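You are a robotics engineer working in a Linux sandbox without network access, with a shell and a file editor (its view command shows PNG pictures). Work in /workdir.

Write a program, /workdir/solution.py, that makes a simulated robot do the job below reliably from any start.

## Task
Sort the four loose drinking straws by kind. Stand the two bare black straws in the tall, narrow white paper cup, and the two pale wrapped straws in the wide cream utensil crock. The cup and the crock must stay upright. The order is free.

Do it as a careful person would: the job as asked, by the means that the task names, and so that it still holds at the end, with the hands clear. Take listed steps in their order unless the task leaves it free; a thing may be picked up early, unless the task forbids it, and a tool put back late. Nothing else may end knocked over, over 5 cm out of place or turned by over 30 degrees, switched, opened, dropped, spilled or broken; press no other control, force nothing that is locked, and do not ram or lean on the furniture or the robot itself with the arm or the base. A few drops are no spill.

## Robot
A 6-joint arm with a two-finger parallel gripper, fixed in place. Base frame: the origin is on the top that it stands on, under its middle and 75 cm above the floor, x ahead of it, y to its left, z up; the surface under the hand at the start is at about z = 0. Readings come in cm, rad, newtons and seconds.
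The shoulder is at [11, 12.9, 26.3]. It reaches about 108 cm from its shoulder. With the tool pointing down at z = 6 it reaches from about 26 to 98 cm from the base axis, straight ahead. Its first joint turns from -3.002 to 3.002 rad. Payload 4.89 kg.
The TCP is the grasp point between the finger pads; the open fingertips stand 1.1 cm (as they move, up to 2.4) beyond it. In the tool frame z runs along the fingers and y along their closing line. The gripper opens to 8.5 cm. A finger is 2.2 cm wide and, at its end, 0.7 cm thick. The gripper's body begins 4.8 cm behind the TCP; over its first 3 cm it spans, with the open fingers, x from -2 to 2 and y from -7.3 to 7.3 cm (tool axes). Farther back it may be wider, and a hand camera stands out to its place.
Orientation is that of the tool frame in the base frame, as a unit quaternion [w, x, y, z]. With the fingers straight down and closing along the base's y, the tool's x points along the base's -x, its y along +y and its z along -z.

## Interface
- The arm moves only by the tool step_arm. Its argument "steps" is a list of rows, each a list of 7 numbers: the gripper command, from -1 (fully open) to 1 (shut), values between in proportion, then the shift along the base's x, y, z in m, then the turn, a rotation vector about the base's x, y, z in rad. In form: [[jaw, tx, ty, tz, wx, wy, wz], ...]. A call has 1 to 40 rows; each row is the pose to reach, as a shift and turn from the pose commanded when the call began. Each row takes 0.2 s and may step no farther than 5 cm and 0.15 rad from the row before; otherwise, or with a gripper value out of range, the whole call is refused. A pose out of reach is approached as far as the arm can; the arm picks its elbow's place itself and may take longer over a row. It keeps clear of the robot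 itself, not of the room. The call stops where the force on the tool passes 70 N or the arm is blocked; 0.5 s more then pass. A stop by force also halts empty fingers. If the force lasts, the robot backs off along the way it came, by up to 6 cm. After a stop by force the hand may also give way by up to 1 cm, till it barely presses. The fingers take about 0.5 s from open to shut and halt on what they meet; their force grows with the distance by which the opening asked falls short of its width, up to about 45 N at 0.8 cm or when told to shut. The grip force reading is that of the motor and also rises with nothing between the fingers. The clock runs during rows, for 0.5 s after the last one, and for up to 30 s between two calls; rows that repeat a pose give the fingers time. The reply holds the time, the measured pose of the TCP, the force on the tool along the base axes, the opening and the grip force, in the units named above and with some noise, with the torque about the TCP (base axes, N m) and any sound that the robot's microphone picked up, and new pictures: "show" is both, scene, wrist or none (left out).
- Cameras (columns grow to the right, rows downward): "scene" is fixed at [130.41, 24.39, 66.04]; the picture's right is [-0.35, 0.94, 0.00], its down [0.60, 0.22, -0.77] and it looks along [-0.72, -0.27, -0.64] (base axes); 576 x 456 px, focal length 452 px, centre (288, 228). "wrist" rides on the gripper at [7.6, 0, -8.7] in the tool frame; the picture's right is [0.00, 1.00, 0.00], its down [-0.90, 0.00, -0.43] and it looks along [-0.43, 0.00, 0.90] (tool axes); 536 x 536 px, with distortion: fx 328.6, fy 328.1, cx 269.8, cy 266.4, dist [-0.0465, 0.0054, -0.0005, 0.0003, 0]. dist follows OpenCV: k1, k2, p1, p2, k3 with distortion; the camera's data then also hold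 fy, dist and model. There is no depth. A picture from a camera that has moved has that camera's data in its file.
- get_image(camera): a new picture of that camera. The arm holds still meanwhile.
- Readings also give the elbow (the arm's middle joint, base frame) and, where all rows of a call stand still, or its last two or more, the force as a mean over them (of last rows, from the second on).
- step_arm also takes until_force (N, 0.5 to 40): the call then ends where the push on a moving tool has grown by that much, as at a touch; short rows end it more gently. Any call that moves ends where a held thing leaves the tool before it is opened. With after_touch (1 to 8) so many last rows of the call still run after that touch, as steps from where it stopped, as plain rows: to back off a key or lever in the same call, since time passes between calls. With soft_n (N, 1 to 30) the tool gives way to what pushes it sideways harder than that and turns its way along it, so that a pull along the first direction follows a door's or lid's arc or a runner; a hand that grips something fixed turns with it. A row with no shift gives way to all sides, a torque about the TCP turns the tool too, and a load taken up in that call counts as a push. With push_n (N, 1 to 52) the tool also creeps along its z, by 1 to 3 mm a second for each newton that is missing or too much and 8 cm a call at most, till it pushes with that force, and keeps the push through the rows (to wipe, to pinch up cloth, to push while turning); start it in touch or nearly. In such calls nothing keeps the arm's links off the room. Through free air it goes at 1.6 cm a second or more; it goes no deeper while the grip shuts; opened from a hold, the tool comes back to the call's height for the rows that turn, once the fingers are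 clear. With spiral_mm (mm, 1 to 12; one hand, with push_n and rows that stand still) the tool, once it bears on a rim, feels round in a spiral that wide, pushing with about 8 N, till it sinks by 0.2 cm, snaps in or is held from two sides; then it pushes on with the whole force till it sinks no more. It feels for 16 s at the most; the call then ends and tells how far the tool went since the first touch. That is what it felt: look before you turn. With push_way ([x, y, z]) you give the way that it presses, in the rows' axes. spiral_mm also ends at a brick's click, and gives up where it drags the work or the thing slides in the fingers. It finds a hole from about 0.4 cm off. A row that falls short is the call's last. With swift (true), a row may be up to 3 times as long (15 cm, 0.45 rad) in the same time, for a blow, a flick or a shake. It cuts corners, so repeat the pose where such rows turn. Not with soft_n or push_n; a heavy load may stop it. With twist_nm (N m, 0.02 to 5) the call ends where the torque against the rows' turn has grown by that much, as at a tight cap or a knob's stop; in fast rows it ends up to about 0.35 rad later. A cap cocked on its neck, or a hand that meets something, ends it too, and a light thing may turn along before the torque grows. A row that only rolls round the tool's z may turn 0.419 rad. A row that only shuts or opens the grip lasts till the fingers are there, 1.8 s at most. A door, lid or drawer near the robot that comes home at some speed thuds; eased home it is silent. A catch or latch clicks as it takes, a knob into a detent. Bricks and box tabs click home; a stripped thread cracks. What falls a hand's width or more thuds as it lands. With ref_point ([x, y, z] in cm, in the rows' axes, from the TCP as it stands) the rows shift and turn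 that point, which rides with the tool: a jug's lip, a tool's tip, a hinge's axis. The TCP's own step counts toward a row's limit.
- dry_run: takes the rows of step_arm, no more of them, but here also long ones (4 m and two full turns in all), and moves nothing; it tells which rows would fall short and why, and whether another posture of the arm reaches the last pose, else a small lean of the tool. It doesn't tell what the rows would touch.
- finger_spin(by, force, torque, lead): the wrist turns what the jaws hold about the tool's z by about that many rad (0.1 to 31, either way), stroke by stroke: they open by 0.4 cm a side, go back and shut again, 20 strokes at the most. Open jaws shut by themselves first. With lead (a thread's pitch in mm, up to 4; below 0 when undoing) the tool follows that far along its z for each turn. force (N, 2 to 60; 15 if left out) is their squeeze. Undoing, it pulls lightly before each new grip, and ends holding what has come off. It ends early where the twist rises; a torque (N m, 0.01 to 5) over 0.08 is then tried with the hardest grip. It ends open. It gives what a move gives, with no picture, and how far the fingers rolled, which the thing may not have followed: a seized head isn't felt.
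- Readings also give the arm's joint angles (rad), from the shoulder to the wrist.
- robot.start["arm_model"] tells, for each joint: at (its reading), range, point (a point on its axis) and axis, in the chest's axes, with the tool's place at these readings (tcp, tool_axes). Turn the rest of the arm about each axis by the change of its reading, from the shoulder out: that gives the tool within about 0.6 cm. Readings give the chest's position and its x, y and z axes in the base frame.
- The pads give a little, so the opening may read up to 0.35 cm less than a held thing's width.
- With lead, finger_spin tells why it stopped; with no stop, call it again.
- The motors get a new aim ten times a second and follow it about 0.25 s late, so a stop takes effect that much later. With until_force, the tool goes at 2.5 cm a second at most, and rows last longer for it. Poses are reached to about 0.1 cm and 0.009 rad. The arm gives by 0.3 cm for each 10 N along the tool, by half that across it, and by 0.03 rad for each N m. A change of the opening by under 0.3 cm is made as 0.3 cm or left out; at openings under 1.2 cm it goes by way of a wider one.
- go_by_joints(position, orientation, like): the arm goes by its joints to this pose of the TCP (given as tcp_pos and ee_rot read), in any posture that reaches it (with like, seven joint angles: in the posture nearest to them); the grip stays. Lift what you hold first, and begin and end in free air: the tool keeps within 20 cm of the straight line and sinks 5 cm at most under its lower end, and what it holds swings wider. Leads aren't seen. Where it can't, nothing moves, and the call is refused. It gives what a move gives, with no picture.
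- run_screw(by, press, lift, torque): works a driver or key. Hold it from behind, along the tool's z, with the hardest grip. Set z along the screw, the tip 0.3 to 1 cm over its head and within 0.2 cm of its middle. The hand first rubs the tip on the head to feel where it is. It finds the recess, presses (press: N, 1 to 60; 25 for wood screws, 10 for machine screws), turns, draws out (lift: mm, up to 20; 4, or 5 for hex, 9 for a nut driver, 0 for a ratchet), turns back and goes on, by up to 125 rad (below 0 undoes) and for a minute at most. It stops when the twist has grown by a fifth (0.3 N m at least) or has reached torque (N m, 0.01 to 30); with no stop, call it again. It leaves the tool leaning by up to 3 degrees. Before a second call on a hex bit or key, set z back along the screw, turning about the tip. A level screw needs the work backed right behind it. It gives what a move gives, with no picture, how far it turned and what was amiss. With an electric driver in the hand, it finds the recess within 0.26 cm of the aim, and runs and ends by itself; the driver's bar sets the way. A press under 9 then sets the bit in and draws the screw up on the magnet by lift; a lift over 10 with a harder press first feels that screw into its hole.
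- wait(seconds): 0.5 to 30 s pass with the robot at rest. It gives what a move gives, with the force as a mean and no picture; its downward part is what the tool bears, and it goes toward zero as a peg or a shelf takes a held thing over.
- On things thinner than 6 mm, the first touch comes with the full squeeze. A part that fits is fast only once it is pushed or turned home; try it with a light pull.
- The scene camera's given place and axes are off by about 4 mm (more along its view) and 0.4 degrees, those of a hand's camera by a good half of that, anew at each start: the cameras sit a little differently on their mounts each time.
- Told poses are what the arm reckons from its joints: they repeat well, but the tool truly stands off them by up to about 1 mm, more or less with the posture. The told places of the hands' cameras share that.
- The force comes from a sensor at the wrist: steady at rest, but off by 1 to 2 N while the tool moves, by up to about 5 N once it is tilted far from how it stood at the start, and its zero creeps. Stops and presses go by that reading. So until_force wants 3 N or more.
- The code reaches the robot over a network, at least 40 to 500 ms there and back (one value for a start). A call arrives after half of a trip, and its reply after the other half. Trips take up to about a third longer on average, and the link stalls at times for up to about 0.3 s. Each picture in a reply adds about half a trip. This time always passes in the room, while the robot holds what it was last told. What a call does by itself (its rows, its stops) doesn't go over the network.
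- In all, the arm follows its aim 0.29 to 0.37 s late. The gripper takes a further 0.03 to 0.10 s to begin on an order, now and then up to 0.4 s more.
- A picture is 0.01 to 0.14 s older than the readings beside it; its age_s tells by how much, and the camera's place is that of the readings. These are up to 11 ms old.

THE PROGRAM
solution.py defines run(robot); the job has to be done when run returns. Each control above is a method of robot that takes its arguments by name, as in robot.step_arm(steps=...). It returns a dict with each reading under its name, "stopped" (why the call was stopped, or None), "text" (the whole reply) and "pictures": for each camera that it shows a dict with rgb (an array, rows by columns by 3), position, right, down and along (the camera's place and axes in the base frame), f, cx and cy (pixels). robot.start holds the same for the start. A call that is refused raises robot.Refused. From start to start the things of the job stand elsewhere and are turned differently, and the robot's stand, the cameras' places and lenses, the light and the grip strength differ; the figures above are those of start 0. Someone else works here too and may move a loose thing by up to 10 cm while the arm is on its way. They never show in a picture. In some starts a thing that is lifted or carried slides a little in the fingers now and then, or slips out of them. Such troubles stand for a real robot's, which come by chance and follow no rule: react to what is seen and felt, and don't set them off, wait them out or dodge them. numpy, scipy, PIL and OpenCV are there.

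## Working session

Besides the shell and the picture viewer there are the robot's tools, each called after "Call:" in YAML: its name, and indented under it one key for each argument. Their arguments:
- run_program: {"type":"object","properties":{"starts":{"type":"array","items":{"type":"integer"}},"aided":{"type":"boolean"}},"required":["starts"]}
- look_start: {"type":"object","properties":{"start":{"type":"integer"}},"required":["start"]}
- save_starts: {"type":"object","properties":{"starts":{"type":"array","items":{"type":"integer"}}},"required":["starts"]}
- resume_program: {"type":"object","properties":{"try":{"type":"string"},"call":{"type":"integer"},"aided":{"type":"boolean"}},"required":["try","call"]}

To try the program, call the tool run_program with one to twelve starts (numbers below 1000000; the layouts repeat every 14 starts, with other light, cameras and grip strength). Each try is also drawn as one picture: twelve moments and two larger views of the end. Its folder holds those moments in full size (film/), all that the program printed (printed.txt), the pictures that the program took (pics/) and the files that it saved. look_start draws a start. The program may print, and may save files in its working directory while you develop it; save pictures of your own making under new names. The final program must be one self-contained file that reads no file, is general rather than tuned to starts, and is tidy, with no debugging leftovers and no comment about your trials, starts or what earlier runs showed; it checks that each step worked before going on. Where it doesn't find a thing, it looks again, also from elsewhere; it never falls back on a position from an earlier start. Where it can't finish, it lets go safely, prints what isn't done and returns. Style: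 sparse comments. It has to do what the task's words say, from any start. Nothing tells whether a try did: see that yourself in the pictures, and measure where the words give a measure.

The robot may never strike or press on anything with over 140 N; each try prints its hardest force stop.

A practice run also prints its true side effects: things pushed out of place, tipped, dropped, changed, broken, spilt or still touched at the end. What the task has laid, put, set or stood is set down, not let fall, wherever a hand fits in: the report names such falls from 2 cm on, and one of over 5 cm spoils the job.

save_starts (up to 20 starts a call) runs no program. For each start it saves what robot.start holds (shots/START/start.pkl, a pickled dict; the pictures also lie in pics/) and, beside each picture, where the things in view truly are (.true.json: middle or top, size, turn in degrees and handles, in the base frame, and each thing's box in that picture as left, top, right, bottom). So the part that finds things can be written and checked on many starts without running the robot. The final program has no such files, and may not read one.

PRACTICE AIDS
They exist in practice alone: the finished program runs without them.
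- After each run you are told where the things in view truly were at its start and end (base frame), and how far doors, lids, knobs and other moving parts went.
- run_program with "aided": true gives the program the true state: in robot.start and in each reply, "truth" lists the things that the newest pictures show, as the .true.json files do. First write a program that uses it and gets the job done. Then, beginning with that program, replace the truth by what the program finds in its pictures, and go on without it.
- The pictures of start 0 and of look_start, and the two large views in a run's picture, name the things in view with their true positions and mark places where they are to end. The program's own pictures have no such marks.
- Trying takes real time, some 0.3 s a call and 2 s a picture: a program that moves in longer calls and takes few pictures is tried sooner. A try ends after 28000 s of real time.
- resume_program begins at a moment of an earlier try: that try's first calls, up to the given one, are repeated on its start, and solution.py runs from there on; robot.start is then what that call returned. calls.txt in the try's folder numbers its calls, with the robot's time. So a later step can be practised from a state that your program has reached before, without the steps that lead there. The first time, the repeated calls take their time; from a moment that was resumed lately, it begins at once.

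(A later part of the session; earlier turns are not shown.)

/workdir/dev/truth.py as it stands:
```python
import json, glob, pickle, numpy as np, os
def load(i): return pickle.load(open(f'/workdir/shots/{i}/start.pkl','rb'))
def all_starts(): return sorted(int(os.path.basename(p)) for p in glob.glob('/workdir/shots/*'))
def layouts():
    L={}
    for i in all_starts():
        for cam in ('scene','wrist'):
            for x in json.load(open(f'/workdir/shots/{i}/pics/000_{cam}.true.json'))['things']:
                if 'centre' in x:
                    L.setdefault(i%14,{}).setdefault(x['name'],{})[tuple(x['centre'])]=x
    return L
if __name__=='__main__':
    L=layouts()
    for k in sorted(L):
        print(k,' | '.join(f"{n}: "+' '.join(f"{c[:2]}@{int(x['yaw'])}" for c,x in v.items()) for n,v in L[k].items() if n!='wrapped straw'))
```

View /workdir/dev/t.png

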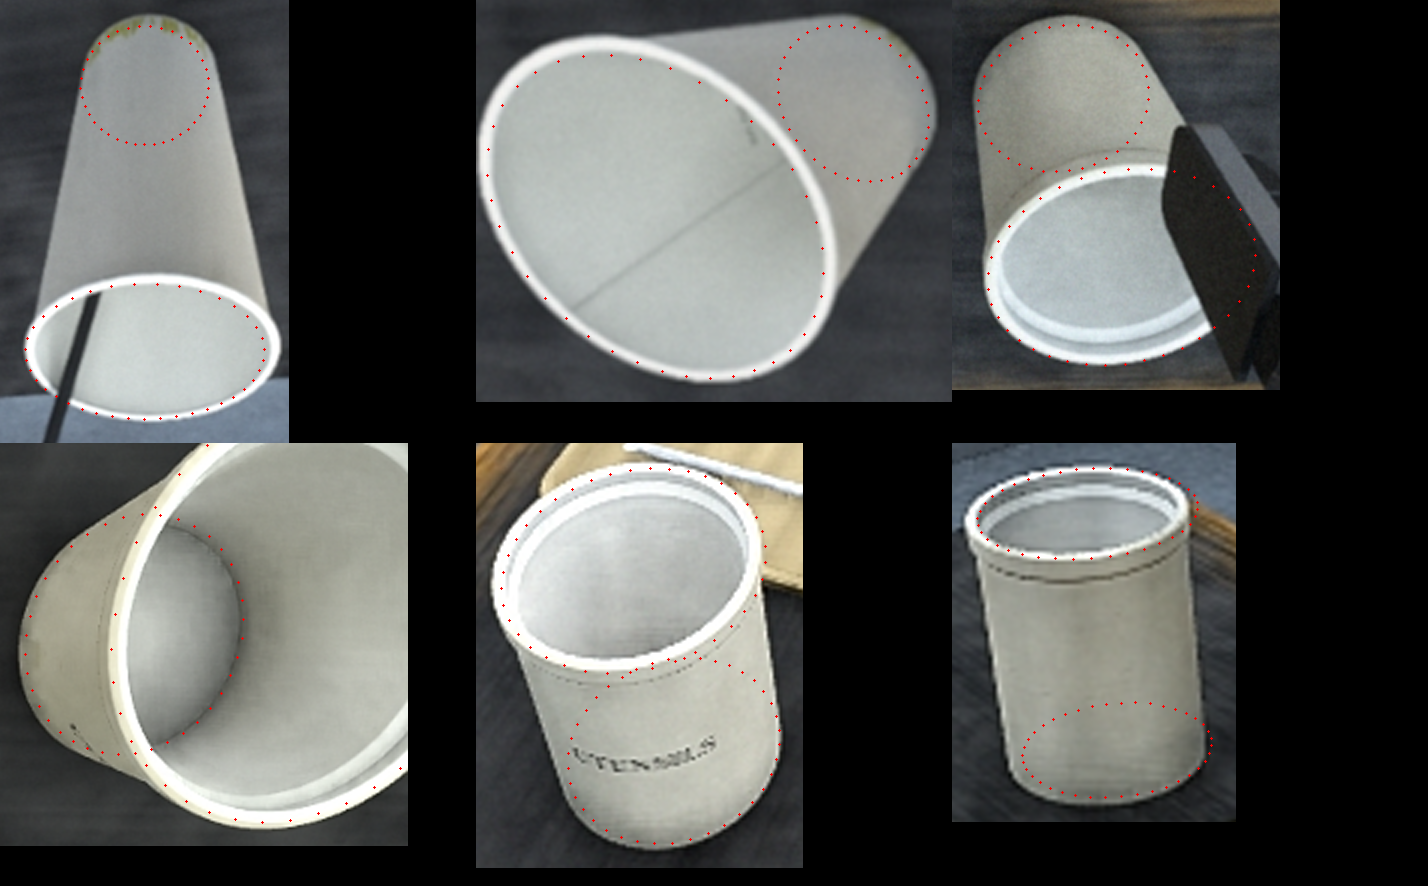

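```bash
mkdir -p /workdir/src; cd /workdir; cat > src/a_head.py <<'E'
"""Sort loose drinking straws: bare black ones into the paper cup, wrapped ones into the crock.

A straw is pinched near one end with the hand leaning along it, swung upright, lowered until it
touches the vessel's floor and let go. Lengths are in cm, in the base frame.
"""
from dataclasses import dataclass

import cv2
import numpy as np
from scipy import ndimage, optimize
from scipy.spatial.transform import Rotation

UP = np.array([0.0, 0.0, 1.0])


@dataclass(frozen=True)
class Shape:
    name: str
    height: float
    rim: float
    foot: float
    mouth: float
    floor: float


@dataclass(frozen=True)
class Kind:
    name: str
    length: float
    width: float
    shade: int
    home: Shape


CUP = Shape("paper cup", height=14.5, rim=4.55, foot=3.0, mouth=4.15, floor=0.6)
CROCK = Shape("utensil crock", height=15.8, rim=6.35, foot=6.0, mouth=5.0, floor=0.8)
BARE = Kind("black straw", length=21.0, width=0.6, shade=-1, home=CUP)
WRAPPED = Kind("wrapped straw", length=23.5, width=0.7, shade=1, home=CROCK)


def unit(v):
    return v / np.linalg.norm(v, axis=-1, keepdims=True)


def heading(angle):
    angle = np.asarray(angle, float)
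    return np.stack([np.cos(angle), np.sin(angle), np.zeros_like(angle)], -1)


def bearing(v):
    return float(np.arctan2(v[1], v[0]))


def lifted(xy, z):
    return np.array([xy[0], xy[1], z], float)


def square_grid(reach, step):
    ticks = np.arange(-reach, reach + step / 2, step)
    return np.stack(np.meshgrid(ticks, ticks), -1).reshape(-1, 2)

E
cat > src/b_view.py <<'E'

# ---------------------------------------------------------------- pictures

def sample(image, uv):
    flat = np.asarray(uv, np.float32).reshape(-1, 2)
    count = len(flat)
    flat = np.vstack([flat, np.zeros((-count % 1024, 2), np.float32)]).reshape(-1, 1024, 2)
    out = cv2.remap(image, flat, None, cv2.INTER_LINEAR, borderMode=cv2.BORDER_REPLICATE)
    return out.reshape(-1, *image.shape[2:])[:count].reshape(*np.shape(uv)[:-1], *image.shape[2:])


class View:
    """One picture with its camera."""

    def __init__(self, picture):
        self.rgb = np.asarray(picture["rgb"], np.float32)
        self.pos = np.array(picture["position"], float)
        self.axes = np.array([picture["right"], picture["down"], picture["along"]], float)
        self.f = np.array([picture["f"], picture.get("fy", picture["f"])], float)
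        self.c = np.array([picture["cx"], picture["cy"]], float)
        self.dist = np.array(picture.get("dist", np.zeros(5)), float)
        self.size = np.array(self.rgb.shape[1::-1])
        self.white = self.rgb.min(2)
        self._slopes = {}

    def project(self, points):
        c = (np.asarray(points, float) - self.pos) @ self.axes.T
        depth = np.maximum(c[..., 2], 0.01)
        x, y = np.clip(c[..., 0] / depth, -2, 2), np.clip(c[..., 1] / depth, -2, 2)
        k1, k2, p1, p2, k3 = self.dist
        r2 = x * x + y * y
        gain = 1 + r2 * (k1 + r2 * (k2 + r2 * k3))
        u = x * gain + 2 * p1 * x * y + p2 * (r2 + 2 * x * x)
        v = y * gain + 2 * p2 * x * y + p1 * (r2 + 2 * y * y)
        return np.stack([u, v], -1) * self.f + self.c

    def rays(self, uv):
        matrix = np.array([[self.f[0], 0, self.c[0]], [0, self.f[1], self.c[1]], [0, 0, 1]])
        flat = cv2.undistortPoints(np.asarray(uv, float).reshape(-1, 1, 2), matrix, self.dist)
        return unit(np.c_[flat.reshape(-1, 2), np.ones(len(flat))] @ self.axes)

    def on_level(self, uv, z):
        rays = self.rays(uv)
        return self.pos + rays * (z - self.pos[2]) / np.minimum(rays[:, 2:], -1e-3)

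    def inside(self, uv, border=2):
        return np.all((uv >= border) & (uv <= self.size - 1 - border), axis=-1)

    def scale(self, point):
        """Pixels for each cm at a point."""
        return self.f[0] / max((point - self.pos) @ self.axes[2], 5.0)

    def slopes(self, sigma):
        """Direction in which the picture gets whiter, fading out where the edge is faint."""
        if sigma not in self._slopes:
            soft = cv2.GaussianBlur(self.white, (0, 0), sigma)
            g = np.dstack([cv2.Sobel(soft, -1, 1, 0), cv2.Sobel(soft, -1, 0, 1)]) / 8
            self._slopes[sigma] = g / (np.linalg.norm(g, axis=2, keepdims=True) + 8 / sigma)
        return self._slopes[sigma]

E
cat > src/c_vessel.py <<'E'

# ---------------------------------------------------------------- finding the vessels

def outline_match(view, shape, places, sigma):
    """For each place: how well the picture's edges follow the vessel's outline, and how much of it is in view."""
    base = np.c_[places, np.zeros(len(places))][:, None]
    offset = view.pos[:2] - places
    facing = np.arctan2(offset[:, 1], offset[:, 0])[:, None]
    taper = (shape.rim - 0.2 - shape.foot) / shape.height
    graze = (shape.foot + taper * view.pos[2]) / np.maximum(np.linalg.norm(offset, axis=1), 0.1)
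    spread = np.arccos(np.minimum(graze, 0.99))[:, None]
    levels = np.linspace(1.0, shape.height - 2, 9)[None]
    curves = [(facing + np.linspace(0, 2 * np.pi, 40, endpoint=False), shape.rim, shape.height, True),
              (facing + spread * np.linspace(-0.9, 0.9, 10), shape.foot, 0.3, False),
              (facing + spread + 0 * levels, shape.foot + taper * levels, levels, False),
              (facing - spread + 0 * levels, shape.foot + taper * levels, levels, False)]
    total, seen, count = 0.0, 0.0, 0.0
    for angle, radius, z, is_rim in curves:
        axis = base + (z + 0 * angle)[..., None] * UP
        points = axis + (radius + 0 * angle)[..., None] * heading(angle)
        uv = view.project(points)
        tangent = np.gradient(uv, axis=1)
        normal = unit(tangent[..., ::-1] * [1, -1] + 1e-9)
        normal *= np.sign(np.sum(normal * (view.project(axis) - uv), -1))[..., None]
        exposed = np.ones(angle.shape, bool)
        if not is_rim:
            share = (shape.height - points[..., 2:]) / np.maximum(view.pos[2] - points[..., 2:], 1e-3)
            crossing = points + (view.pos - points) * share - base
            exposed = np.linalg.norm(crossing[..., :2], axis=-1) > shape.rim + 0.2
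        visible = exposed & view.inside(uv)
        total += np.sum(np.sum(sample(view.slopes(sigma), uv) * normal, -1) * visible, 1)
        seen += visible.sum(1)
        count += exposed.sum(1)
    return total / np.maximum(seen, 0.45 * count), seen / count


def paleness(view, shape, xy):
    """Share of the vessel's mouth that looks white or cream."""
    ring = np.concatenate([r * shape.rim * heading(np.arange(0, 6.28, 0.4)) for r in (0.3, 0.6, 0.8)])
    uv = view.project(lifted(xy, shape.height) + ring)
    colour = sample(view.rgb, uv)[view.inside(uv)]
    if len(colour) < 6:
        return 0.0
    return float(np.mean((colour.min(1) > 85) & (colour.min(1) > 0.72 * colour.max(1))))


def settle_vessel(view, shape, xy):
    pixel = 1 / view.scale(lifted(xy, shape.height))
    for reach, step, sigma in ((6, 1.5, 2.0), (2, 0.5, 1.2)):
        places = xy + square_grid(reach * pixel, step * pixel)
        match, _ = outline_match(view, shape, places, sigma)
        xy = places[np.argmax(match)]
    return xy, float(match.max()) * min(1.0, paleness(view, shape, xy) / 0.5)


def best_vessels(view, shape, places, sigma, count):
    match = np.concatenate([outline_match(view, shape, part, sigma)[0]
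                            for part in np.array_split(places, len(places) // 2000 + 1)])
    found = []
    while len(found) < count and match.max() > 0.1:
        xy = places[np.argmax(match)]
        match[np.linalg.norm(places - xy, axis=1) < 3] = 0
        found.append(settle_vessel(view, shape, xy))
    return sorted(found, key=lambda item: -item[1])


def vessels_anywhere(view, shape):
    """Likely places within the arm's reach, best first, each with its match."""
    soft = cv2.GaussianBlur(view.rgb, (0, 0), 2)
    pale = (soft.min(2) > 90) & (soft.min(2) > 0.72 * soft.max(2))
    pale = cv2.dilate(pale.astype(np.uint8), np.ones((9, 9), np.uint8))
    uv = np.argwhere(pale[::3, ::3])[:, ::-1] * 3.0
    if not len(uv):
        return []
    places = view.on_level(uv, shape.height)[:, :2]
    distance = np.linalg.norm(places, axis=1)
    places = places[(distance > 20) & (distance < 120) & (places[:, 0] > -20)]
    return best_vessels(view, shape, places, 2.0, 6) if len(places) else []


def vessel_near(view, shape, xy, reach):
    scale = view.scale(lifted(xy, shape.height))
    sigma = float(np.clip(np.round(0.3 * scale), 2, 4))
    found = best_vessels(view, shape, xy + square_grid(reach, min(1.5 * sigma / scale, 0.6)), sigma, 3)
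    return found[0] if found else (xy, 0.0)

E
cat > dev/t2.py <<'E'
import sys,time; sys.path.insert(0,'/workdir/dev')
from truth import *
exec(''.join(open(f'/workdir/src/{n}.py').read() for n in ('a_head','b_view','c_vessel')))
L=layouts()
for i in all_starts():
    v=View(load(i)['pictures']['scene']); out=f'{i:2d} '
    for sh in (CUP,CROCK):
        t=time.time(); f=vessels_anywhere(v,sh); t=time.time()-t
        tr=L[i%14].get(sh.name); 
        e=np.linalg.norm(f[0][0]-np.array(list(tr)[0][:2])) if tr else -1
        oth=[s for p,s in f[1:] if np.linalg.norm(p-f[0][0])>2]
        out+=f'| {f[0][0].round(1)} s={f[0][1]:.2f} next={oth[0] if oth else 0:.2f} err={e:.1f} {t:.1f}s '
    print(out)
E
python3 dev/t2.py
```

```text
 0 | [38.4  5.4] s=0.73 next=0.34 err=1.2 0.4s | [96.2 -3.6] s=0.80 next=0.26 err=0.4 0.3s 
 1 | [ 71.  -13.7] s=0.67 next=0.44 err=-1.0 0.3s | [61.8 52.7] s=0.79 next=0.34 err=0.6 0.2s 
 2 | [ 43.1 -29.2] s=0.76 next=0.39 err=0.2 0.2s | [40.9 45.5] s=0.81 next=0.32 err=0.4 0.2s 
 3 | [-18.3 -10.9] s=0.37 next=0.37 err=57.7 0.3s | [90.7  3.7] s=0.82 next=0.28 err=1.2 0.3s 
 4 | [ 39.3 -73.5] s=0.77 next=0.26 err=0.4 0.3s | [51.3  6.5] s=0.80 next=0.16 err=0.4 0.3s 
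 5 | [ 73.9 -35.1] s=0.74 next=0.28 err=0.4 0.3s | [71.4 36.7] s=0.77 next=0.29 err=0.3 0.3s 
 6 | [ 22.8 -51.1] s=0.66 next=0.46 err=0.8 0.3s | [85.9 17.3] s=0.83 next=0.49 err=0.7 0.3s 
 7 | [ 82.9 -20.1] s=0.73 next=0.33 err=0.6 0.3s | [65.4 43.2] s=0.82 next=0.27 err=0.6 0.3s 
 8 | [ 61.1 -10.4] s=0.65 next=0.27 err=1.2 0.2s | [59.2 62.1] s=0.81 next=0.25 err=0.7 0.2s 
 9 | [ 45.  -36.7] s=0.75 next=0.34 err=0.4 0.2s | [44.1 44.3] s=0.82 next=0.34 err=0.4 0.2s 
10 | [ 30.8 -82.4] s=0.81 next=0.26 err=-1.0 0.3s | [45.6 -5. ] s=0.76 next=0.22 err=0.6 0.3s 
11 | [ 37.9 -12.3] s=0.79 next=0.32 err=1.5 0.2s | [105.9   6.8] s=0.83 next=0.34 err=-1.0 0.1s 
12 | [ 38.9 -78.9] s=0.35 next=0.32 err=-1.0 0.2s | [54.7  5.6] s=0.80 next=0.25 err=0.5 0.2s 
13 | [ 38.5 -74.9] s=0.81 next=0.45 err=0.8 0.3s | [45.  19.1] s=0.85 next=0.37 err=0.4 0.3s 
14 | [39.   6.4] s=0.80 next=0.35 err=0.3 0.4s | [95.8 -3.1] s=0.81 next=0.18 err=0.5 0.4s 
15 | [ 69.3 -13.5] s=0.73 next=0.44 err=-1.0 0.2s | [59.4 53.7] s=0.78 next=0.39 err=2.3 0.2s 
16 | [ 42.9 -28.7] s=0.78 next=0.26 err=0.6 0.4s | [40.8 47.1] s=0.82 next=0.23 err=1.2 0.4s 
17 | [ 18.3 -56.8] s=0.77 next=0.34 err=1.1 0.3s | [90.9  4.2] s=0.80 next=0.30 err=0.7 0.3s 
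18 | [ 38.3 -73.6] s=0.72 next=0.34 err=0.9 0.2s | [50.7  7. ] s=0.82 next=0.38 err=0.5 0.2s 
19 | [ 74.1 -36.2] s=0.72 next=0.24 err=0.8 0.3s | [71.4 35.8] s=0.81 next=0.31 err=0.7 0.3s 
20 | [ 24.4 -51.2] s=0.64 next=0.35 err=0.8 0.3s | [88.6 18.8] s=0.48 next=0.33 err=2.4 0.3s 
21 | [ 82.6 -19.8] s=0.80 next=0.38 err=0.7 0.2s | [65.6 43.2] s=0.82 next=0.31 err=0.6 0.2s 
22 | [ 60.2 -11.7] s=0.66 next=0.31 err=2.8 0.2s | [58.2 61.6] s=0.80 next=0.36 err=1.7 0.2s 
23 | [ 44.4 -35.8] s=0.81 next=0.35 err=0.8 0.3s | [43.2 44.1] s=0.83 next=0.39 err=0.5 0.3s 
24 | [ 31.6 -82.6] s=0.79 next=0.39 err=-1.0 0.4s | [46.8 -5. ] s=0.81 next=0.41 err=0.8 0.3s 
25 | [36.6 -9.9] s=0.71 next=0.30 err=1.2 0.2s | [105.7   9.2] s=0.80 next=0.30 err=-1.0 0.2s 
26 | [59.6  9.9] s=0.33 next=0.31 err=-1.0 0.3s | [55.2  5.7] s=0.83 next=0.26 err=0.2 0.3s 
27 | [ 38.  -74.5] s=0.76 next=0.52 err=0.5 0.3s | [44.4 19.1] s=0.81 next=0.43 err=0.4 0.2s 
28 | [40.2  6.6] s=0.78 next=0.36 err=1.1 0.3s | [97.6 -2.8] s=0.83 next=0.35 err=1.4 0.3s 
29 | [ 71.8 -12.3] s=0.78 next=0.36 err=-1.0 0.2s | [61.8 54. ] s=0.81 next=0.24 err=0.7 0.2s 
30 | [ 43.8 -29.5] s=0.75 next=0.30 err=0.6 0.4s | [41.5 45.8] s=0.84 next=0.27 err=0.6 0.3s 
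31 | [ 17.6 -56.6] s=0.76 next=0.32 err=0.8 0.3s | [90.7  4.3] s=0.81 next=0.34 err=0.6 0.2s 
32 | [ 38.6 -72.9] s=0.78 next=0.31 err=0.6 0.4s | [50.7  6.2] s=0.75 next=0.36 err=0.8 0.3s 
33 | [ 73.9 -35.8] s=0.47 next=0.38 err=0.5 0.3s | [71.6 35.9] s=0.79 next=0.32 err=0.5 0.3s 
34 | [ 23.2 -53.4] s=0.74 next=0.41 err=2.2 0.3s | [86.7 16.4] s=0.83 next=0.38 err=1.3 0.3s 
35 | [ 83.6 -19.6] s=0.74 next=0.51 err=1.5 0.2s | [66.3 43.5] s=0.82 next=0.37 err=1.3 0.2s 
36 | [62.2 -9.3] s=0.77 next=0.43 err=0.6 0.3s | [59.6 62.3] s=0.80 next=0.31 err=0.5 0.3s 
37 | [ 44.6 -35.9] s=0.75 next=0.53 err=0.8 0.4s | [43.8 45.4] s=0.81 next=0.43 err=1.2 0.4s 
38 | [ 31.1 -82.8] s=0.72 next=0.28 err=-1.0 0.3s | [46.5 -4.7] s=0.44 next=0.25 err=0.8 0.3s 
39 | [ 37.5 -12.3] s=0.71 next=0.30 err=1.3 0.2s | [106.4   6.6] s=0.82 next=0.30 err=-1.0 0.2s 
40 | [ 39.9 -78.3] s=0.78 next=0.28 err=-1.0 0.2s | [55.  6.] s=0.81 next=0.25 err=0.1 0.2s 
41 | [ 39.2 -74.2] s=0.75 next=0.33 err=0.9 0.2s | [45.4 19.3] s=0.81 next=0.32 err=0.6 0.2s 
42 | [38.6  5.5] s=0.80 next=0.50 err=1.0 0.3s | [95.5 -4.2] s=0.83 next=0.32 err=1.3 0.3s 
43 | [ 70.7 -13.8] s=0.71 next=0.30 err=-1.0 0.2s | [61.5 53.5] s=0.79 next=0.23 err=0.2 0.2s 
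44 | [ 43.2 -28.5] s=0.59 next=0.23 err=0.6 0.3s | [40.9 47. ] s=0.76 next=0.29 err=1.1 0.3s 
45 | [ 16.8 -55.1] s=0.74 next=0.40 err=1.3 0.2s | [90.4  5.9] s=0.81 next=0.34 err=1.1 0.2s 
46 | [ 39.8 -72.4] s=0.66 next=0.24 err=1.1 0.3s | [51.8  9.3] s=0.75 next=0.29 err=2.5 0.3s 
47 | [ 73.8 -35.2] s=0.61 next=0.33 err=0.4 0.2s | [71.3 36.1] s=0.77 next=0.34 err=0.4 0.2s 
48 | [ 22.8 -50.9] s=0.74 next=0.37 err=0.9 0.3s | [86.5 18.4] s=0.80 next=0.45 err=0.7 0.2s 
49 | [ 82.5 -20.1] s=0.81 next=0.23 err=0.4 0.2s | [64.8 42.6] s=0.79 next=0.24 err=0.5 0.2s 
50 | [61.3 -8.7] s=0.74 next=0.23 err=0.7 0.2s | [59.1 64.2] s=0.79 next=0.34 err=1.4 0.2s 
51 | [ 44.6 -36.6] s=0.75 next=0.24 err=0.1 0.4s | [43.7 44.1] s=0.79 next=0.20 err=0.1 0.4s 
52 | [ 30.9 -82.4] s=0.74 next=0.25 err=-1.0 0.2s | [45.8 -4.5] s=0.81 next=0.30 err=0.9 0.2s 
53 | [ 36.5 -11.9] s=0.76 next=0.32 err=0.9 0.3s | [105.5   7.1] s=0.83 next=0.33 err=-1.0 0.3s 
54 | [ 39.6 -78.9] s=0.77 next=0.34 err=-1.0 0.4s | [55.   5.1] s=0.70 next=0.30 err=0.8 0.4s 
55 | [ 38.8 -72.9] s=0.61 next=0.43 err=1.3 0.3s | [44.9 19.5] s=0.83 next=0.31 err=0.2 0.3s 
56 | [39.7  6.7] s=0.70 next=0.29 err=0.7 0.2s | [97.4 -2.4] s=0.80 next=0.36 err=1.3 0.3s 
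57 | [ 71.2 -12.7] s=0.66 next=0.28 err=-1.0 0.3s | [61.7 54.3] s=0.78 next=0.26 err=1.0 0.3s 
58 | [ 42.1 -31. ] s=0.70 next=0.32 err=2.3 0.2s | [40.  45.3] s=0.82 next=0.23 err=1.1 0.2s 
59 | [ 16.5 -55.7] s=0.75 next=0.49 err=1.4 0.3s | [89.8  4.9] s=0.81 next=0.32 err=1.1 0.2s 
```

```bash
cd /workdir; cat > src/e_plan.py <<'E'

# ---------------------------------------------------------------- arm geometry and paths

def tool_frame(azimuth, tilt, roll=0.0):
    """Fingers down, camera on the side of the azimuth; then leaning that way by tilt and rolled about it."""
    ahead = heading(azimuth)
    z = np.sin(tilt) * ahead - np.cos(tilt) * UP
    x = np.cos(tilt) * ahead + np.sin(tilt) * UP
    return Rotation.from_rotvec(roll * ahead).as_matrix() @ np.column_stack([x, np.cross(z, x), z])


def chain(a, b, count, radius):
    """Spheres (x, y, z, r) from a to b; a and b may hold many poses."""
    a, b = np.broadcast_arrays(np.asarray(a, float), np.asarray(b, float))
    centres = a[..., None, :] + (b - a)[..., None, :] * np.linspace(0, 1, count)[:, None]
    return np.concatenate([centres, np.full(centres.shape[:-1] + (1,), radius)], -1)


def sphere_gap(a, b):
    gap = np.linalg.norm(a[..., :, None, :3] - b[..., None, :, :3], axis=-1)
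    return (gap - a[..., :, None, 3] - b[..., None, :, 3]).min((-1, -2))


def post_gap(spheres, xy, radius, height):
    beside = np.linalg.norm(spheres[..., :2] - xy, axis=-1) - radius
    above = spheres[..., 2] - height
    outside = np.hypot(np.maximum(beside, 0), np.maximum(above, 0))
    return (outside + np.minimum(np.maximum(beside, above), 0) - spheres[..., 3]).min(-1)


class Body:
    """Kinematics of the arm with its elbow up, and its bulk as spheres."""

    HAND = np.vstack([chain([0, 0, -26], [0, 0, -11], 5, 4.7), chain([0, -4.5, -5], [0, 4.5, -5], 5, 2.4),
                      chain([4.5, 0, -11], [7.8, 0, -10], 2, 2.8)])
    FINGERS = np.vstack([chain([0, side, -2], [0, side, 1.2], 3, 1.3) for side in (-1.4, 1.4)])
    STAND = np.array([[-12, -22, -50], [16.5, 13.5, 10.5]])
    POLE = np.array([-8.0, -17.0])

    def __init__(self, start):
        model = start["arm_model"]
        points = np.array(model["point"]) + start["chest position"]
        side = np.array(model["axis"][1])

        def span(a, b):
            return np.linalg.norm(np.cross(points[b] - points[a], side))

        self.base = lifted(points[0], points[1][2])
        self.upper, self.fore = span(1, 3), span(3, 4)
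        self.offset = (points[5] - points[0]) @ side
        self.knuckle = abs((points[6] - points[5]) @ model["axis"][5])
        self.hand = (np.add(model["tcp"], start["chest position"]) - points[5]) @ model["axis"][6]
        self.limits = np.delete(np.array(model["range"]), 2, 0)

    def links(self, q):
        q = np.asarray(q, float)
        s = [q[..., i, None] for i in range(6)]
        out = heading(q[..., 0])
        side = np.cross(UP, out)
        elbow = self.base + self.upper * (np.sin(s[1]) * out + np.cos(s[1]) * UP)
        wrist = elbow + self.fore * (np.sin(s[1] + s[2]) * out + np.cos(s[1] + s[2]) * UP)
        pitch = s[1] + s[2] - s[3]
        neck = np.cos(pitch) * out - np.sin(pitch) * UP
        z = np.cos(s[4]) * side + np.sin(s[4]) * np.cross(side, neck)
        x = -np.cos(s[5]) * neck - np.sin(s[5]) * np.cross(z, neck)
        tcp = wrist + self.offset * side + self.knuckle * neck + self.hand * z
        return side, elbow, wrist, neck, tcp, np.stack([x, np.cross(z, x), z], -1)

    def pose(self, q):
        return self.links(q)[4:]

    def solve(self, tcp, frame):
        """Joint angles for a pose, or None where it is out of reach or close to a singular posture."""
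        x, z = frame[:, 0], frame[:, 2]
        centre = tcp - self.hand * z - self.base
        radius = np.hypot(centre[0], centre[1])
        if radius < self.offset + 6:
            return None
        q1 = bearing(centre) - np.arcsin(self.offset / radius)
        out, side = heading(q1), heading(q1 + np.pi / 2)
        if abs(z @ side) > 0.93:
            return None
        neck = unit(np.cross(z, side))
        wrist = centre - self.knuckle * neck
        ahead, above = wrist @ out, wrist[2]
        bend = (ahead ** 2 + above ** 2 - self.upper ** 2 - self.fore ** 2) / (2 * self.upper * self.fore)
        if abs(bend) > 0.96:
            return None
        q3 = np.arccos(bend)
        q2 = np.arctan2(ahead, above) - np.arctan2(self.fore * np.sin(q3), self.upper + self.fore * bend)
        q = np.array([q1, q2, q3, q2 + q3 - np.arctan2(-neck[2], neck @ out), np.arccos(z @ side),
                      np.arctan2(-x @ np.cross(z, neck), -x @ neck)])
        return q if self.slack(q) > 0.03 else None

    def slack(self, q):
        return min(np.min(q - self.limits[:, 0]), np.min(self.limits[:, 1] - q))

    def clearance(self, q, posts, load=None):
        """Least gap to the table, the stand, the arm itself and upright posts (xy, radius, height)."""
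        side, elbow, wrist, neck, tcp, frame = self.links(q)

        def ride(spheres):
            centres = tcp[..., None, :] + spheres[:, :3] @ np.swapaxes(frame, -1, -2)
            return np.concatenate([centres, spheres[:, 3:] + 0 * centres[..., :1]], -1)

        bend = wrist + self.offset * side
        upper = chain(self.base + self.offset * side, elbow + self.offset * side, 8, 6.0)
        fore = chain(elbow, wrist, 10, 4.6)
        knuckles = np.concatenate([chain(wrist - 2.5 * side, bend, 5, 4.6),
                                   chain(bend - 2 * neck, bend + self.knuckle * neck, 4, 4.6)], -2)
        hand = ride(self.HAND)
        tips = ride(self.FINGERS if load is None else np.vstack([self.FINGERS, load]))
        bulk = np.concatenate([fore, knuckles, hand], -2)
        outer = np.concatenate([bulk[..., 4:, :], tips], -2)
        beyond = np.maximum(np.maximum(self.STAND[0] - outer[..., :3], outer[..., :3] - self.STAND[1]), 0)
        gaps = [(bulk[..., 2] - bulk[..., 3]).min(-1),
                (np.linalg.norm(beyond, axis=-1) - outer[..., 3]).min(-1),
                post_gap(outer, self.base[:2], 7.5, self.base[2] + 7),
                post_gap(outer, self.POLE, 3.0, 150.0),
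                sphere_gap(np.concatenate([hand, tips], -2), upper),
                sphere_gap(np.concatenate([hand[..., 3:, :], tips], -2), fore) + 1.5]
        everything = np.concatenate([upper, bulk, tips], -2)
        gaps += [post_gap(everything, *post) for post in posts]
        return np.min(gaps, 0)

    def swing(self, a, b):
        count = int(np.abs(b - a).max() / 0.03) + 2
        return a + (b - a) * np.linspace(0, 1, count)[:, None]

    def glide(self, a, b, point):
        """From posture a to b with a point of the hand on a straight line, or None."""
        tcp, frames = self.pose(self.swing(a, b))
        line = np.linspace(tcp[0] + frames[0] @ point, tcp[-1] + frames[-1] @ point, len(tcp))
        path = [self.solve(p - frame @ point, frame) for p, frame in zip(line, frames)]
        if any(q is None for q in path) or np.abs(np.diff(path, axis=0)).max() > 0.12:
            return None
        return np.array(path)

    def raised(self, q, height):
        tcp, frame = self.pose(q)
        if tcp[2] >= height:
            return q
        inward = unit(lifted(self.base - tcp, 0))
        for back in (0, 5, 10, 20):
            higher = self.solve(lifted(tcp, height) + back * inward, frame)
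            if higher is not None and np.abs(higher - q).max() < 1.5:
                return higher
        return q

    def route(self, a, b, posts, load=None):
        """Joint path from a to b that keeps clear of everything known, or None."""
        point = np.zeros(3) if load is None else load[:, :3].mean(0)
        wanted = min(3.0, self.clearance(np.array([a, b]), posts, load).min() - 0.3)
        ends = np.vstack([self.FINGERS] if load is None else [self.FINGERS, load])[:, :3]

        def lowest(q):
            tcp, frame = self.pose(q)
            return (tcp[:, 2:] + frame[:, 2] @ ends.T).min()

        floor = min(4.0, lowest(np.array([a, b])) - 0.3)
        options = [[a, b]] + [[a, self.raised(a, z), self.raised(b, z), b] for z in (15, 22, 30, 38, 46, 55)]
        for turn in (a[0], b[0], (a[0] + b[0]) / 2):
            tucked = np.array([turn, -0.1, 1.65, 1.55, np.pi / 2, (a[5] + b[5]) / 2])
            options.append([a, self.raised(a, 35), tucked, self.raised(b, 35), b])
        for straight in (True, False):
            for stops in options:
                legs = [self.glide(p, q, point) if straight else self.swing(p, q) for p, q in zip(stops, stops[1:])]
                if any(leg is None for leg in legs):
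                    continue
                path = np.vstack(legs)
                if lowest(path) >= floor and self.clearance(path, posts, load).min() >= wanted:
                    return path
        return None

E
cat > src/f_arm.py <<'E'

# ---------------------------------------------------------------- driving the arm

class Setback(Exception):
    """A step did not work out; the job goes on from a fresh look."""


class Arm:
    def __init__(self, robot):
        self.robot = robot
        self.body = Body(robot.start)
        self.state = robot.start
        self.jaw = -1.0

    @property
    def tcp(self):
        return np.array(self.state["tcp_pos"], float)

    @property
    def frame(self):
        return Rotation.from_quat(np.roll(self.state["ee_rot"], -1)).as_matrix()

    @property
    def joints(self):
        return np.delete(np.array(self.state["joint angles"], float), 2)

    @property
    def opening(self):
        return self.state["opening"]

    def send(self, poses, **options):
        """Run through poses; returns why the arm stopped, or None."""
        for first in range(0, len(poses), 40):
            tcp, frame = self.tcp, self.frame
            rows = [np.r_[self.jaw, (p - tcp) / 100, Rotation.from_matrix(r @ frame.T).as_rotvec()].tolist()
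                    for p, r in poses[first:first + 40]]
            self.state = self.robot.step_arm(steps=rows, **options)
            if self.state["stopped"]:
                return self.state["stopped"]
        return None

    def follow(self, path, pace=1.0):
        """Drive along a joint path, gently at its two ends."""
        tcp, frames = self.body.pose(path)
        turns = Rotation.from_matrix(frames[1:] @ np.swapaxes(frames[:-1], 1, 2)).magnitude()
        cost = np.max([np.linalg.norm(np.diff(tcp, axis=0), axis=1) / 3.8, turns / 0.115,
                       np.abs(np.diff(path, axis=0)).max(1) / 0.14], 0) / pace
        along = np.r_[0, np.cumsum(cost + 1e-6)]
        count = int(along[-1]) + 3
        speed = np.minimum(1.0, np.minimum(np.arange(count) + 1, np.arange(count, 0, -1)) / 3)
        marks = np.cumsum(speed) / speed.sum() * along[-1]
        rows = np.column_stack([np.interp(marks, along, column) for column in path.T])
        return self.send(list(zip(*self.body.pose(np.vstack([rows, rows[-1]])))))

    def slide(self, tcp, frame=None, step=2.0, **options):
        """Straight move; returns why the arm stopped, or None."""
        start, facing = self.tcp, self.frame
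        frame = facing if frame is None else frame
        turn = Rotation.from_matrix(frame @ facing.T).as_rotvec()
        count = int(max(np.linalg.norm(tcp - start) / step, np.linalg.norm(turn) / 0.06)) + 1
        shares = np.r_[np.arange(1, count + 1) / count, 1.0]
        return self.send([(start + (tcp - start) * s, Rotation.from_rotvec(turn * s).as_matrix() @ facing)
                          for s in shares], **options)

    def set_jaw(self, width):
        self.jaw = float(np.clip(1 - 2 * width / 8.5, -1, 1))

    def grip(self, width):
        self.set_jaw(width)
        self.send([(self.tcp, self.frame)] * 4)

    def look(self, camera):
        return View(self.robot.get_image(camera=camera)["pictures"][camera])

E
cat > dev/exp2.py <<'E'

import pickle
CORNER = np.array([-1.1, 0.0, 2.33])
def straws_true(r):
    out=[]
    for t in r['truth']:
        if 'straw' in t['name'] and 'centre' in t: out.append(t)
    return out
def axis_true(t):
    lo,hi=t['foot_top_z']; L=t['size'][0]; w=t['size'][1]
    s=np.sin(np.radians(t['tilt']))
    return heading(np.radians(t['yaw']))*np.sqrt(1-s*s),s
def plan_grasp(body,q0,c,d0,kind,posts):
    best=None
    for sgn in (1,-1):
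        d=d0*sgn; g=c+d*(kind.length/2-17.8)
        for tilt in (47,40,33,25):
            for roll in (0,6,-6,12,-12):
                R=tool_frame(bearing(d),np.radians(tilt),np.radians(roll))
                qs=[body.solve(lifted(g,0.6+h)-R@CORNER,R) for h in (0,8)]
                if any(q is None for q in qs) or abs(qs[0][5]-qs[1][5])>1: continue
                cl=body.clearance(np.array(qs),posts).min()
                if cl<1.5: continue
                cost=(47-tilt)*0.15+abs(roll)*0.15+max(0,5-cl)*0.6+abs(qs[0][5])*0.15
                if best is None or cost<best[0]: best=(cost,g,d,R,qs,tilt,roll,cl)
    return best
def place_frame(az,lean,dl):
    th=np.arctan2(dl[0],dl[2])
    return tool_frame(az+np.pi,-(th-lean))
def run(robot):
    arm=Arm(robot); body=arm.body
    v=View(robot.start['pictures']['scene'])
    pos={}
    for sh in (CUP,CROCK):
        f=vessels_anywhere(v,sh); pos[sh]=f[0][0]; print(sh.name,f[0])
    fill={CUP:0,CROCK:0}
    def posts(skip=None): return [(pos[s],s.rim+(3 if fill[s] else 0),24 if fill[s] else s.height) for s in pos if s is not skip]
    def go(q,load=None,ps=None):
        path=body.route(arm.joints,q,posts() if ps is None else ps,load)
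        assert path is not None
        st=arm.follow(path)
        if st: print('STOP',st)
    def say(tag):
        l=arm.state; print(tag,'t',l['time_s'],'p',l['tcp_pos'],'open',l['opening'],'gf',l['grip_force'],(l['stopped'] or '')[:70], [x for x in l['text'].split('\n') if 'sound' in x or 'heard' in x])
    def truth(cam='wrist'):
        r=robot.get_image(camera=cam); return r
    def inhand(tag,kind):
        r=truth(); R=arm.frame; best=None
        for t in straws_true(r):
            c=(np.array(t['centre'])-arm.tcp)@R
            if best is None or np.linalg.norm(c-[4,0,7])<best[0]: best=(np.linalg.norm(c-[4,0,7]),c,t)
        if best: print('   ',tag,'open',arm.opening,'mid in tool',best[1].round(2),best[2]['centre'],best[2]['yaw'],best[2]['tilt'],best[2]['foot_top_z'])
        else: print('   ',tag,'open',arm.opening,'none')
    st=straws_true(robot.start)
    for sh in (CUP,CROCK):
        az=bearing(lifted(pos[sh],0)-body.base)
        for t in (0,10,20,30):
            R=tool_frame(az+np.pi,np.radians(-t+15)); cam=lifted(pos[sh],48)-heading(az)*(32*np.tan(np.radians(t)))
            q=body.solve(cam-R@[7.6,0,-8.7],R)
            if q is not None: break
        go(q); r=truth(); xy,s=vessel_near(View(r['pictures']['wrist']),sh,pos[sh],12); pos[sh]=xy
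        print(sh.name,xy,s,[t['centre'] for t in r['truth'] if t['name']==sh.name and 'centre' in t])
    for t in st:
        kind=BARE if t['name'][0]=='d' else WRAPPED; sh=kind.home
        c=np.array(t['centre']); 
        for k in range(3):
            b=plan_grasp(body,arm.joints,c,heading(np.radians(t['yaw'])),kind,posts())
            cost,g,d,R,qs,tilt,roll,cl=b; print(kind.name,c,'tilt',tilt,'roll',roll,'cl',round(cl,1),qs[0].round(2))
            arm.set_jaw(2.6); go(qs[1]); r=truth()
            cand=[u for u in straws_true(r) if u['name']==t['name']]
            if not cand: break
            t=min(cand,key=lambda u:np.linalg.norm(np.array(u['centre'])-c))
            if np.linalg.norm(np.array(t['centre'])-c)<0.3: break
            print('MOVED',c,t); c=np.array(t['centre'])
        arm.slide(lifted(g,1.8)-R@CORNER,R)
        arm.slide(lifted(g,-0.6)-R@CORNER,R,step=0.25,until_force=3); print('   touch',(arm.tcp+arm.frame@CORNER).round(2))
        arm.slide(arm.tcp+UP*0.12); arm.grip(0.0)
        dl=d@arm.frame; tip=(c+d*kind.length/2-arm.tcp)@arm.frame
        print('    expected mid',(tip-dl*kind.length/2).round(2))
        load=chain(tip-dl*kind.length,tip,10,0.6)
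        arm.slide(arm.tcp+UP*5); inhand('lift',kind)
        if arm.opening<0.25: say('LOST'); continue
        best=None
        lean=np.radians(10 if not fill[sh] else 4)
        for da in range(-120,121,15):
            az=bearing(lifted(pos[sh],0)-body.base)+np.radians(da)
            R2=place_frame(az,lean,dl)
            side=heading(az+np.pi/2)*(0.7 if fill[sh] else -0.7)
            foot=lifted(pos[sh],sh.floor)-heading(az)*1.0+side
            ps=[foot-R2@tip, foot+UP*(sh.height+2)-R2@dl*0+heading(az)*1.0-R2@tip]
            q2=[body.solve(p,R2) for p in ps]
            if any(q is None for q in q2): continue
            cl=body.clearance(np.array(q2),posts(sh)).min()
            cost=max(0,6-cl)+abs(q2[0][4]-1.57)+abs(da)*0.005
            if best is None or cost<best[0]: best=(cost,az,R2,ps,q2,cl,da)
        cost,az,R2,ps,q2,cl,da=best; print('    place da',da,'cl',round(cl,1),q2[0].round(2))
        qpre=body.solve(ps[1]+UP*2-heading(az)*4,R2)
        go(qpre,load,posts(sh)+[(pos[sh],sh.rim,sh.height)]); inhand('pre',kind); say('    pre')
        if arm.opening<0.25: say('LOST'); truth('scene'); continue
        r=truth(); xy,s=vessel_near(View(r['pictures']['wrist']),sh,pos[sh],12)
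        print('    vessel',xy.round(2),round(s,2),[t['centre'] for t in r['truth'] if t['name']==sh.name and 'centre' in t])
        shift=lifted(xy-pos[sh],0); pos[sh]=xy
        arm.slide(ps[1]+shift,R2); inhand('over',kind)
        arm.slide(ps[0]+shift+UP*3,R2); inhand('in',kind)
        arm.slide(ps[0]+shift-UP*1.5,R2,step=0.3,until_force=3); print('    foot',(arm.tcp+arm.frame@tip).round(2),bool(arm.state['stopped']))
        arm.slide(arm.tcp+UP*0.15)
        arm.grip(2.6); fill[sh]+=1
        arm.slide(arm.tcp-R2[:,2]*10); r=truth()
        print('    stands',[(u['centre'],u['yaw'],u['tilt'],u['foot_top_z']) for u in straws_true(r) if u['centre'][2]>4])
    truth('scene')
E
cat src/a_head.py src/b_view.py src/c_vessel.py src/e_plan.py src/f_arm.py dev/exp2.py > solution.py
cat > dev/t3.py <<'E'
import sys,time; sys.path.insert(0,'/workdir/dev')
from truth import *
exec(open('/workdir/solution.py').read())
L=layouts()
extra={1:{'paper cup':(71,-13)},10:{'paper cup':(31,-82.5)},11:{'utensil crock':(105.7,7)},12:{'paper cup':(39.6,-78.6)}}
for i in range(14):
    s=load(i); b=Body(s)
    if i==0: print(b.base,b.upper,b.fore,b.offset,b.knuckle,b.hand, b.solve(np.array(s['tcp_pos']),Rotation.from_quat(np.roll(s['ee_rot'],-1)).as_matrix()))
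    pos={sh:np.array(list(L[i][sh.name])[0][:2] if sh.name in L[i] else extra[i][sh.name]) for sh in (CUP,CROCK)}
    posts=[(pos[sh],sh.rim+3,24) for sh in pos]
    out=[]
    for n,k in (('drinking straw',BARE),('wrapped straw',WRAPPED)):
        for c,t in list(L[i][n].items())[:2]:
            g=plan_grasp(b,None,np.array(c),heading(np.radians(t['yaw'])),k,posts)
            out.append(None if g is None else (g[5],g[6],round(float(g[7]),1),round(float(g[4][0][5]),1)))
    print(i,out)
E
python3 dev/t3.py
```

```text
[ 6.01  0.   26.31] 42.5006133466794 39.191290974277734 13.403756 10.001594999999996 24.204914 [-0.36915807  0.09999878  2.02551219  2.12737623  1.57007467 -0.3691574 ]
0 [(47, 0, 4.0, 0.6), (47, 0, 4.0, 0.7), (47, 0, 4.0, 0.7), (47, 0, 4.0, 0.8)]
1 [(47, 0, 2.5, 2.9), (25, 0, 5.3, 0.0), (47, -6, 3.5, 3.0), (47, 0, 4.0, -3.0)]
2 [(47, 0, 4.0, -0.2), (47, 0, 4.0, -0.1), (47, 0, 4.0, -0.2), (47, 0, 4.0, -0.1)]
3 [(47, 0, 4.0, -0.0), (47, 0, 4.0, 0.1), (47, 0, 4.0, 0.0), (47, 0, 4.0, 0.2)]
4 [(47, 0, 4.0, -0.5), (47, 0, 4.0, -0.3), (47, 0, 4.0, -0.4), (47, 0, 4.0, -0.3)]
5 [(47, 0, 4.0, 2.9), (25, 0, 5.3, -0.0), (47, 0, 4.0, 3.0), (47, 6, 3.5, -3.0)]
6 [(47, 0, 4.0, 0.0), (47, 0, 4.0, 0.2), (47, 0, 4.0, 0.1), (47, 0, 4.0, 0.2)]
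7 [(47, 0, 4.0, 2.9), (25, 0, 5.1, -0.0), (47, 0, 4.0, 3.0), (25, 0, 5.3, 0.0)]
8 [(40, 0, 4.5, 0.0), (47, 0, 4.0, -2.9), (47, 0, 4.0, -3.0), (47, 0, 4.0, -2.8)]
9 [(47, 0, 4.0, -0.3), (47, 0, 4.0, -0.2), (47, 0, 4.0, -0.3), (47, 0, 4.0, -0.1)]
10 [(47, 0, 4.0, -0.6), (47, 0, 4.0, -0.5), (47, 0, 4.0, -0.5), (47, 0, 4.0, -0.4)]
11 [(47, 0, 4.0, 0.6), (47, 0, 4.0, 0.7), (47, 0, 4.0, 0.7), (47, 0, 4.0, 0.8)]
12 [(47, 0, 4.0, -0.6), (47, 0, 4.0, -0.5), (47, 0, 4.0, -0.5), (47, 0, 4.0, -0.4)]
13 [(47, 0, 4.0, -0.5), (47, 0, 4.0, -0.4), (47, 0, 4.0, -0.5), (47, 0, 4.0, -0.4)]
```

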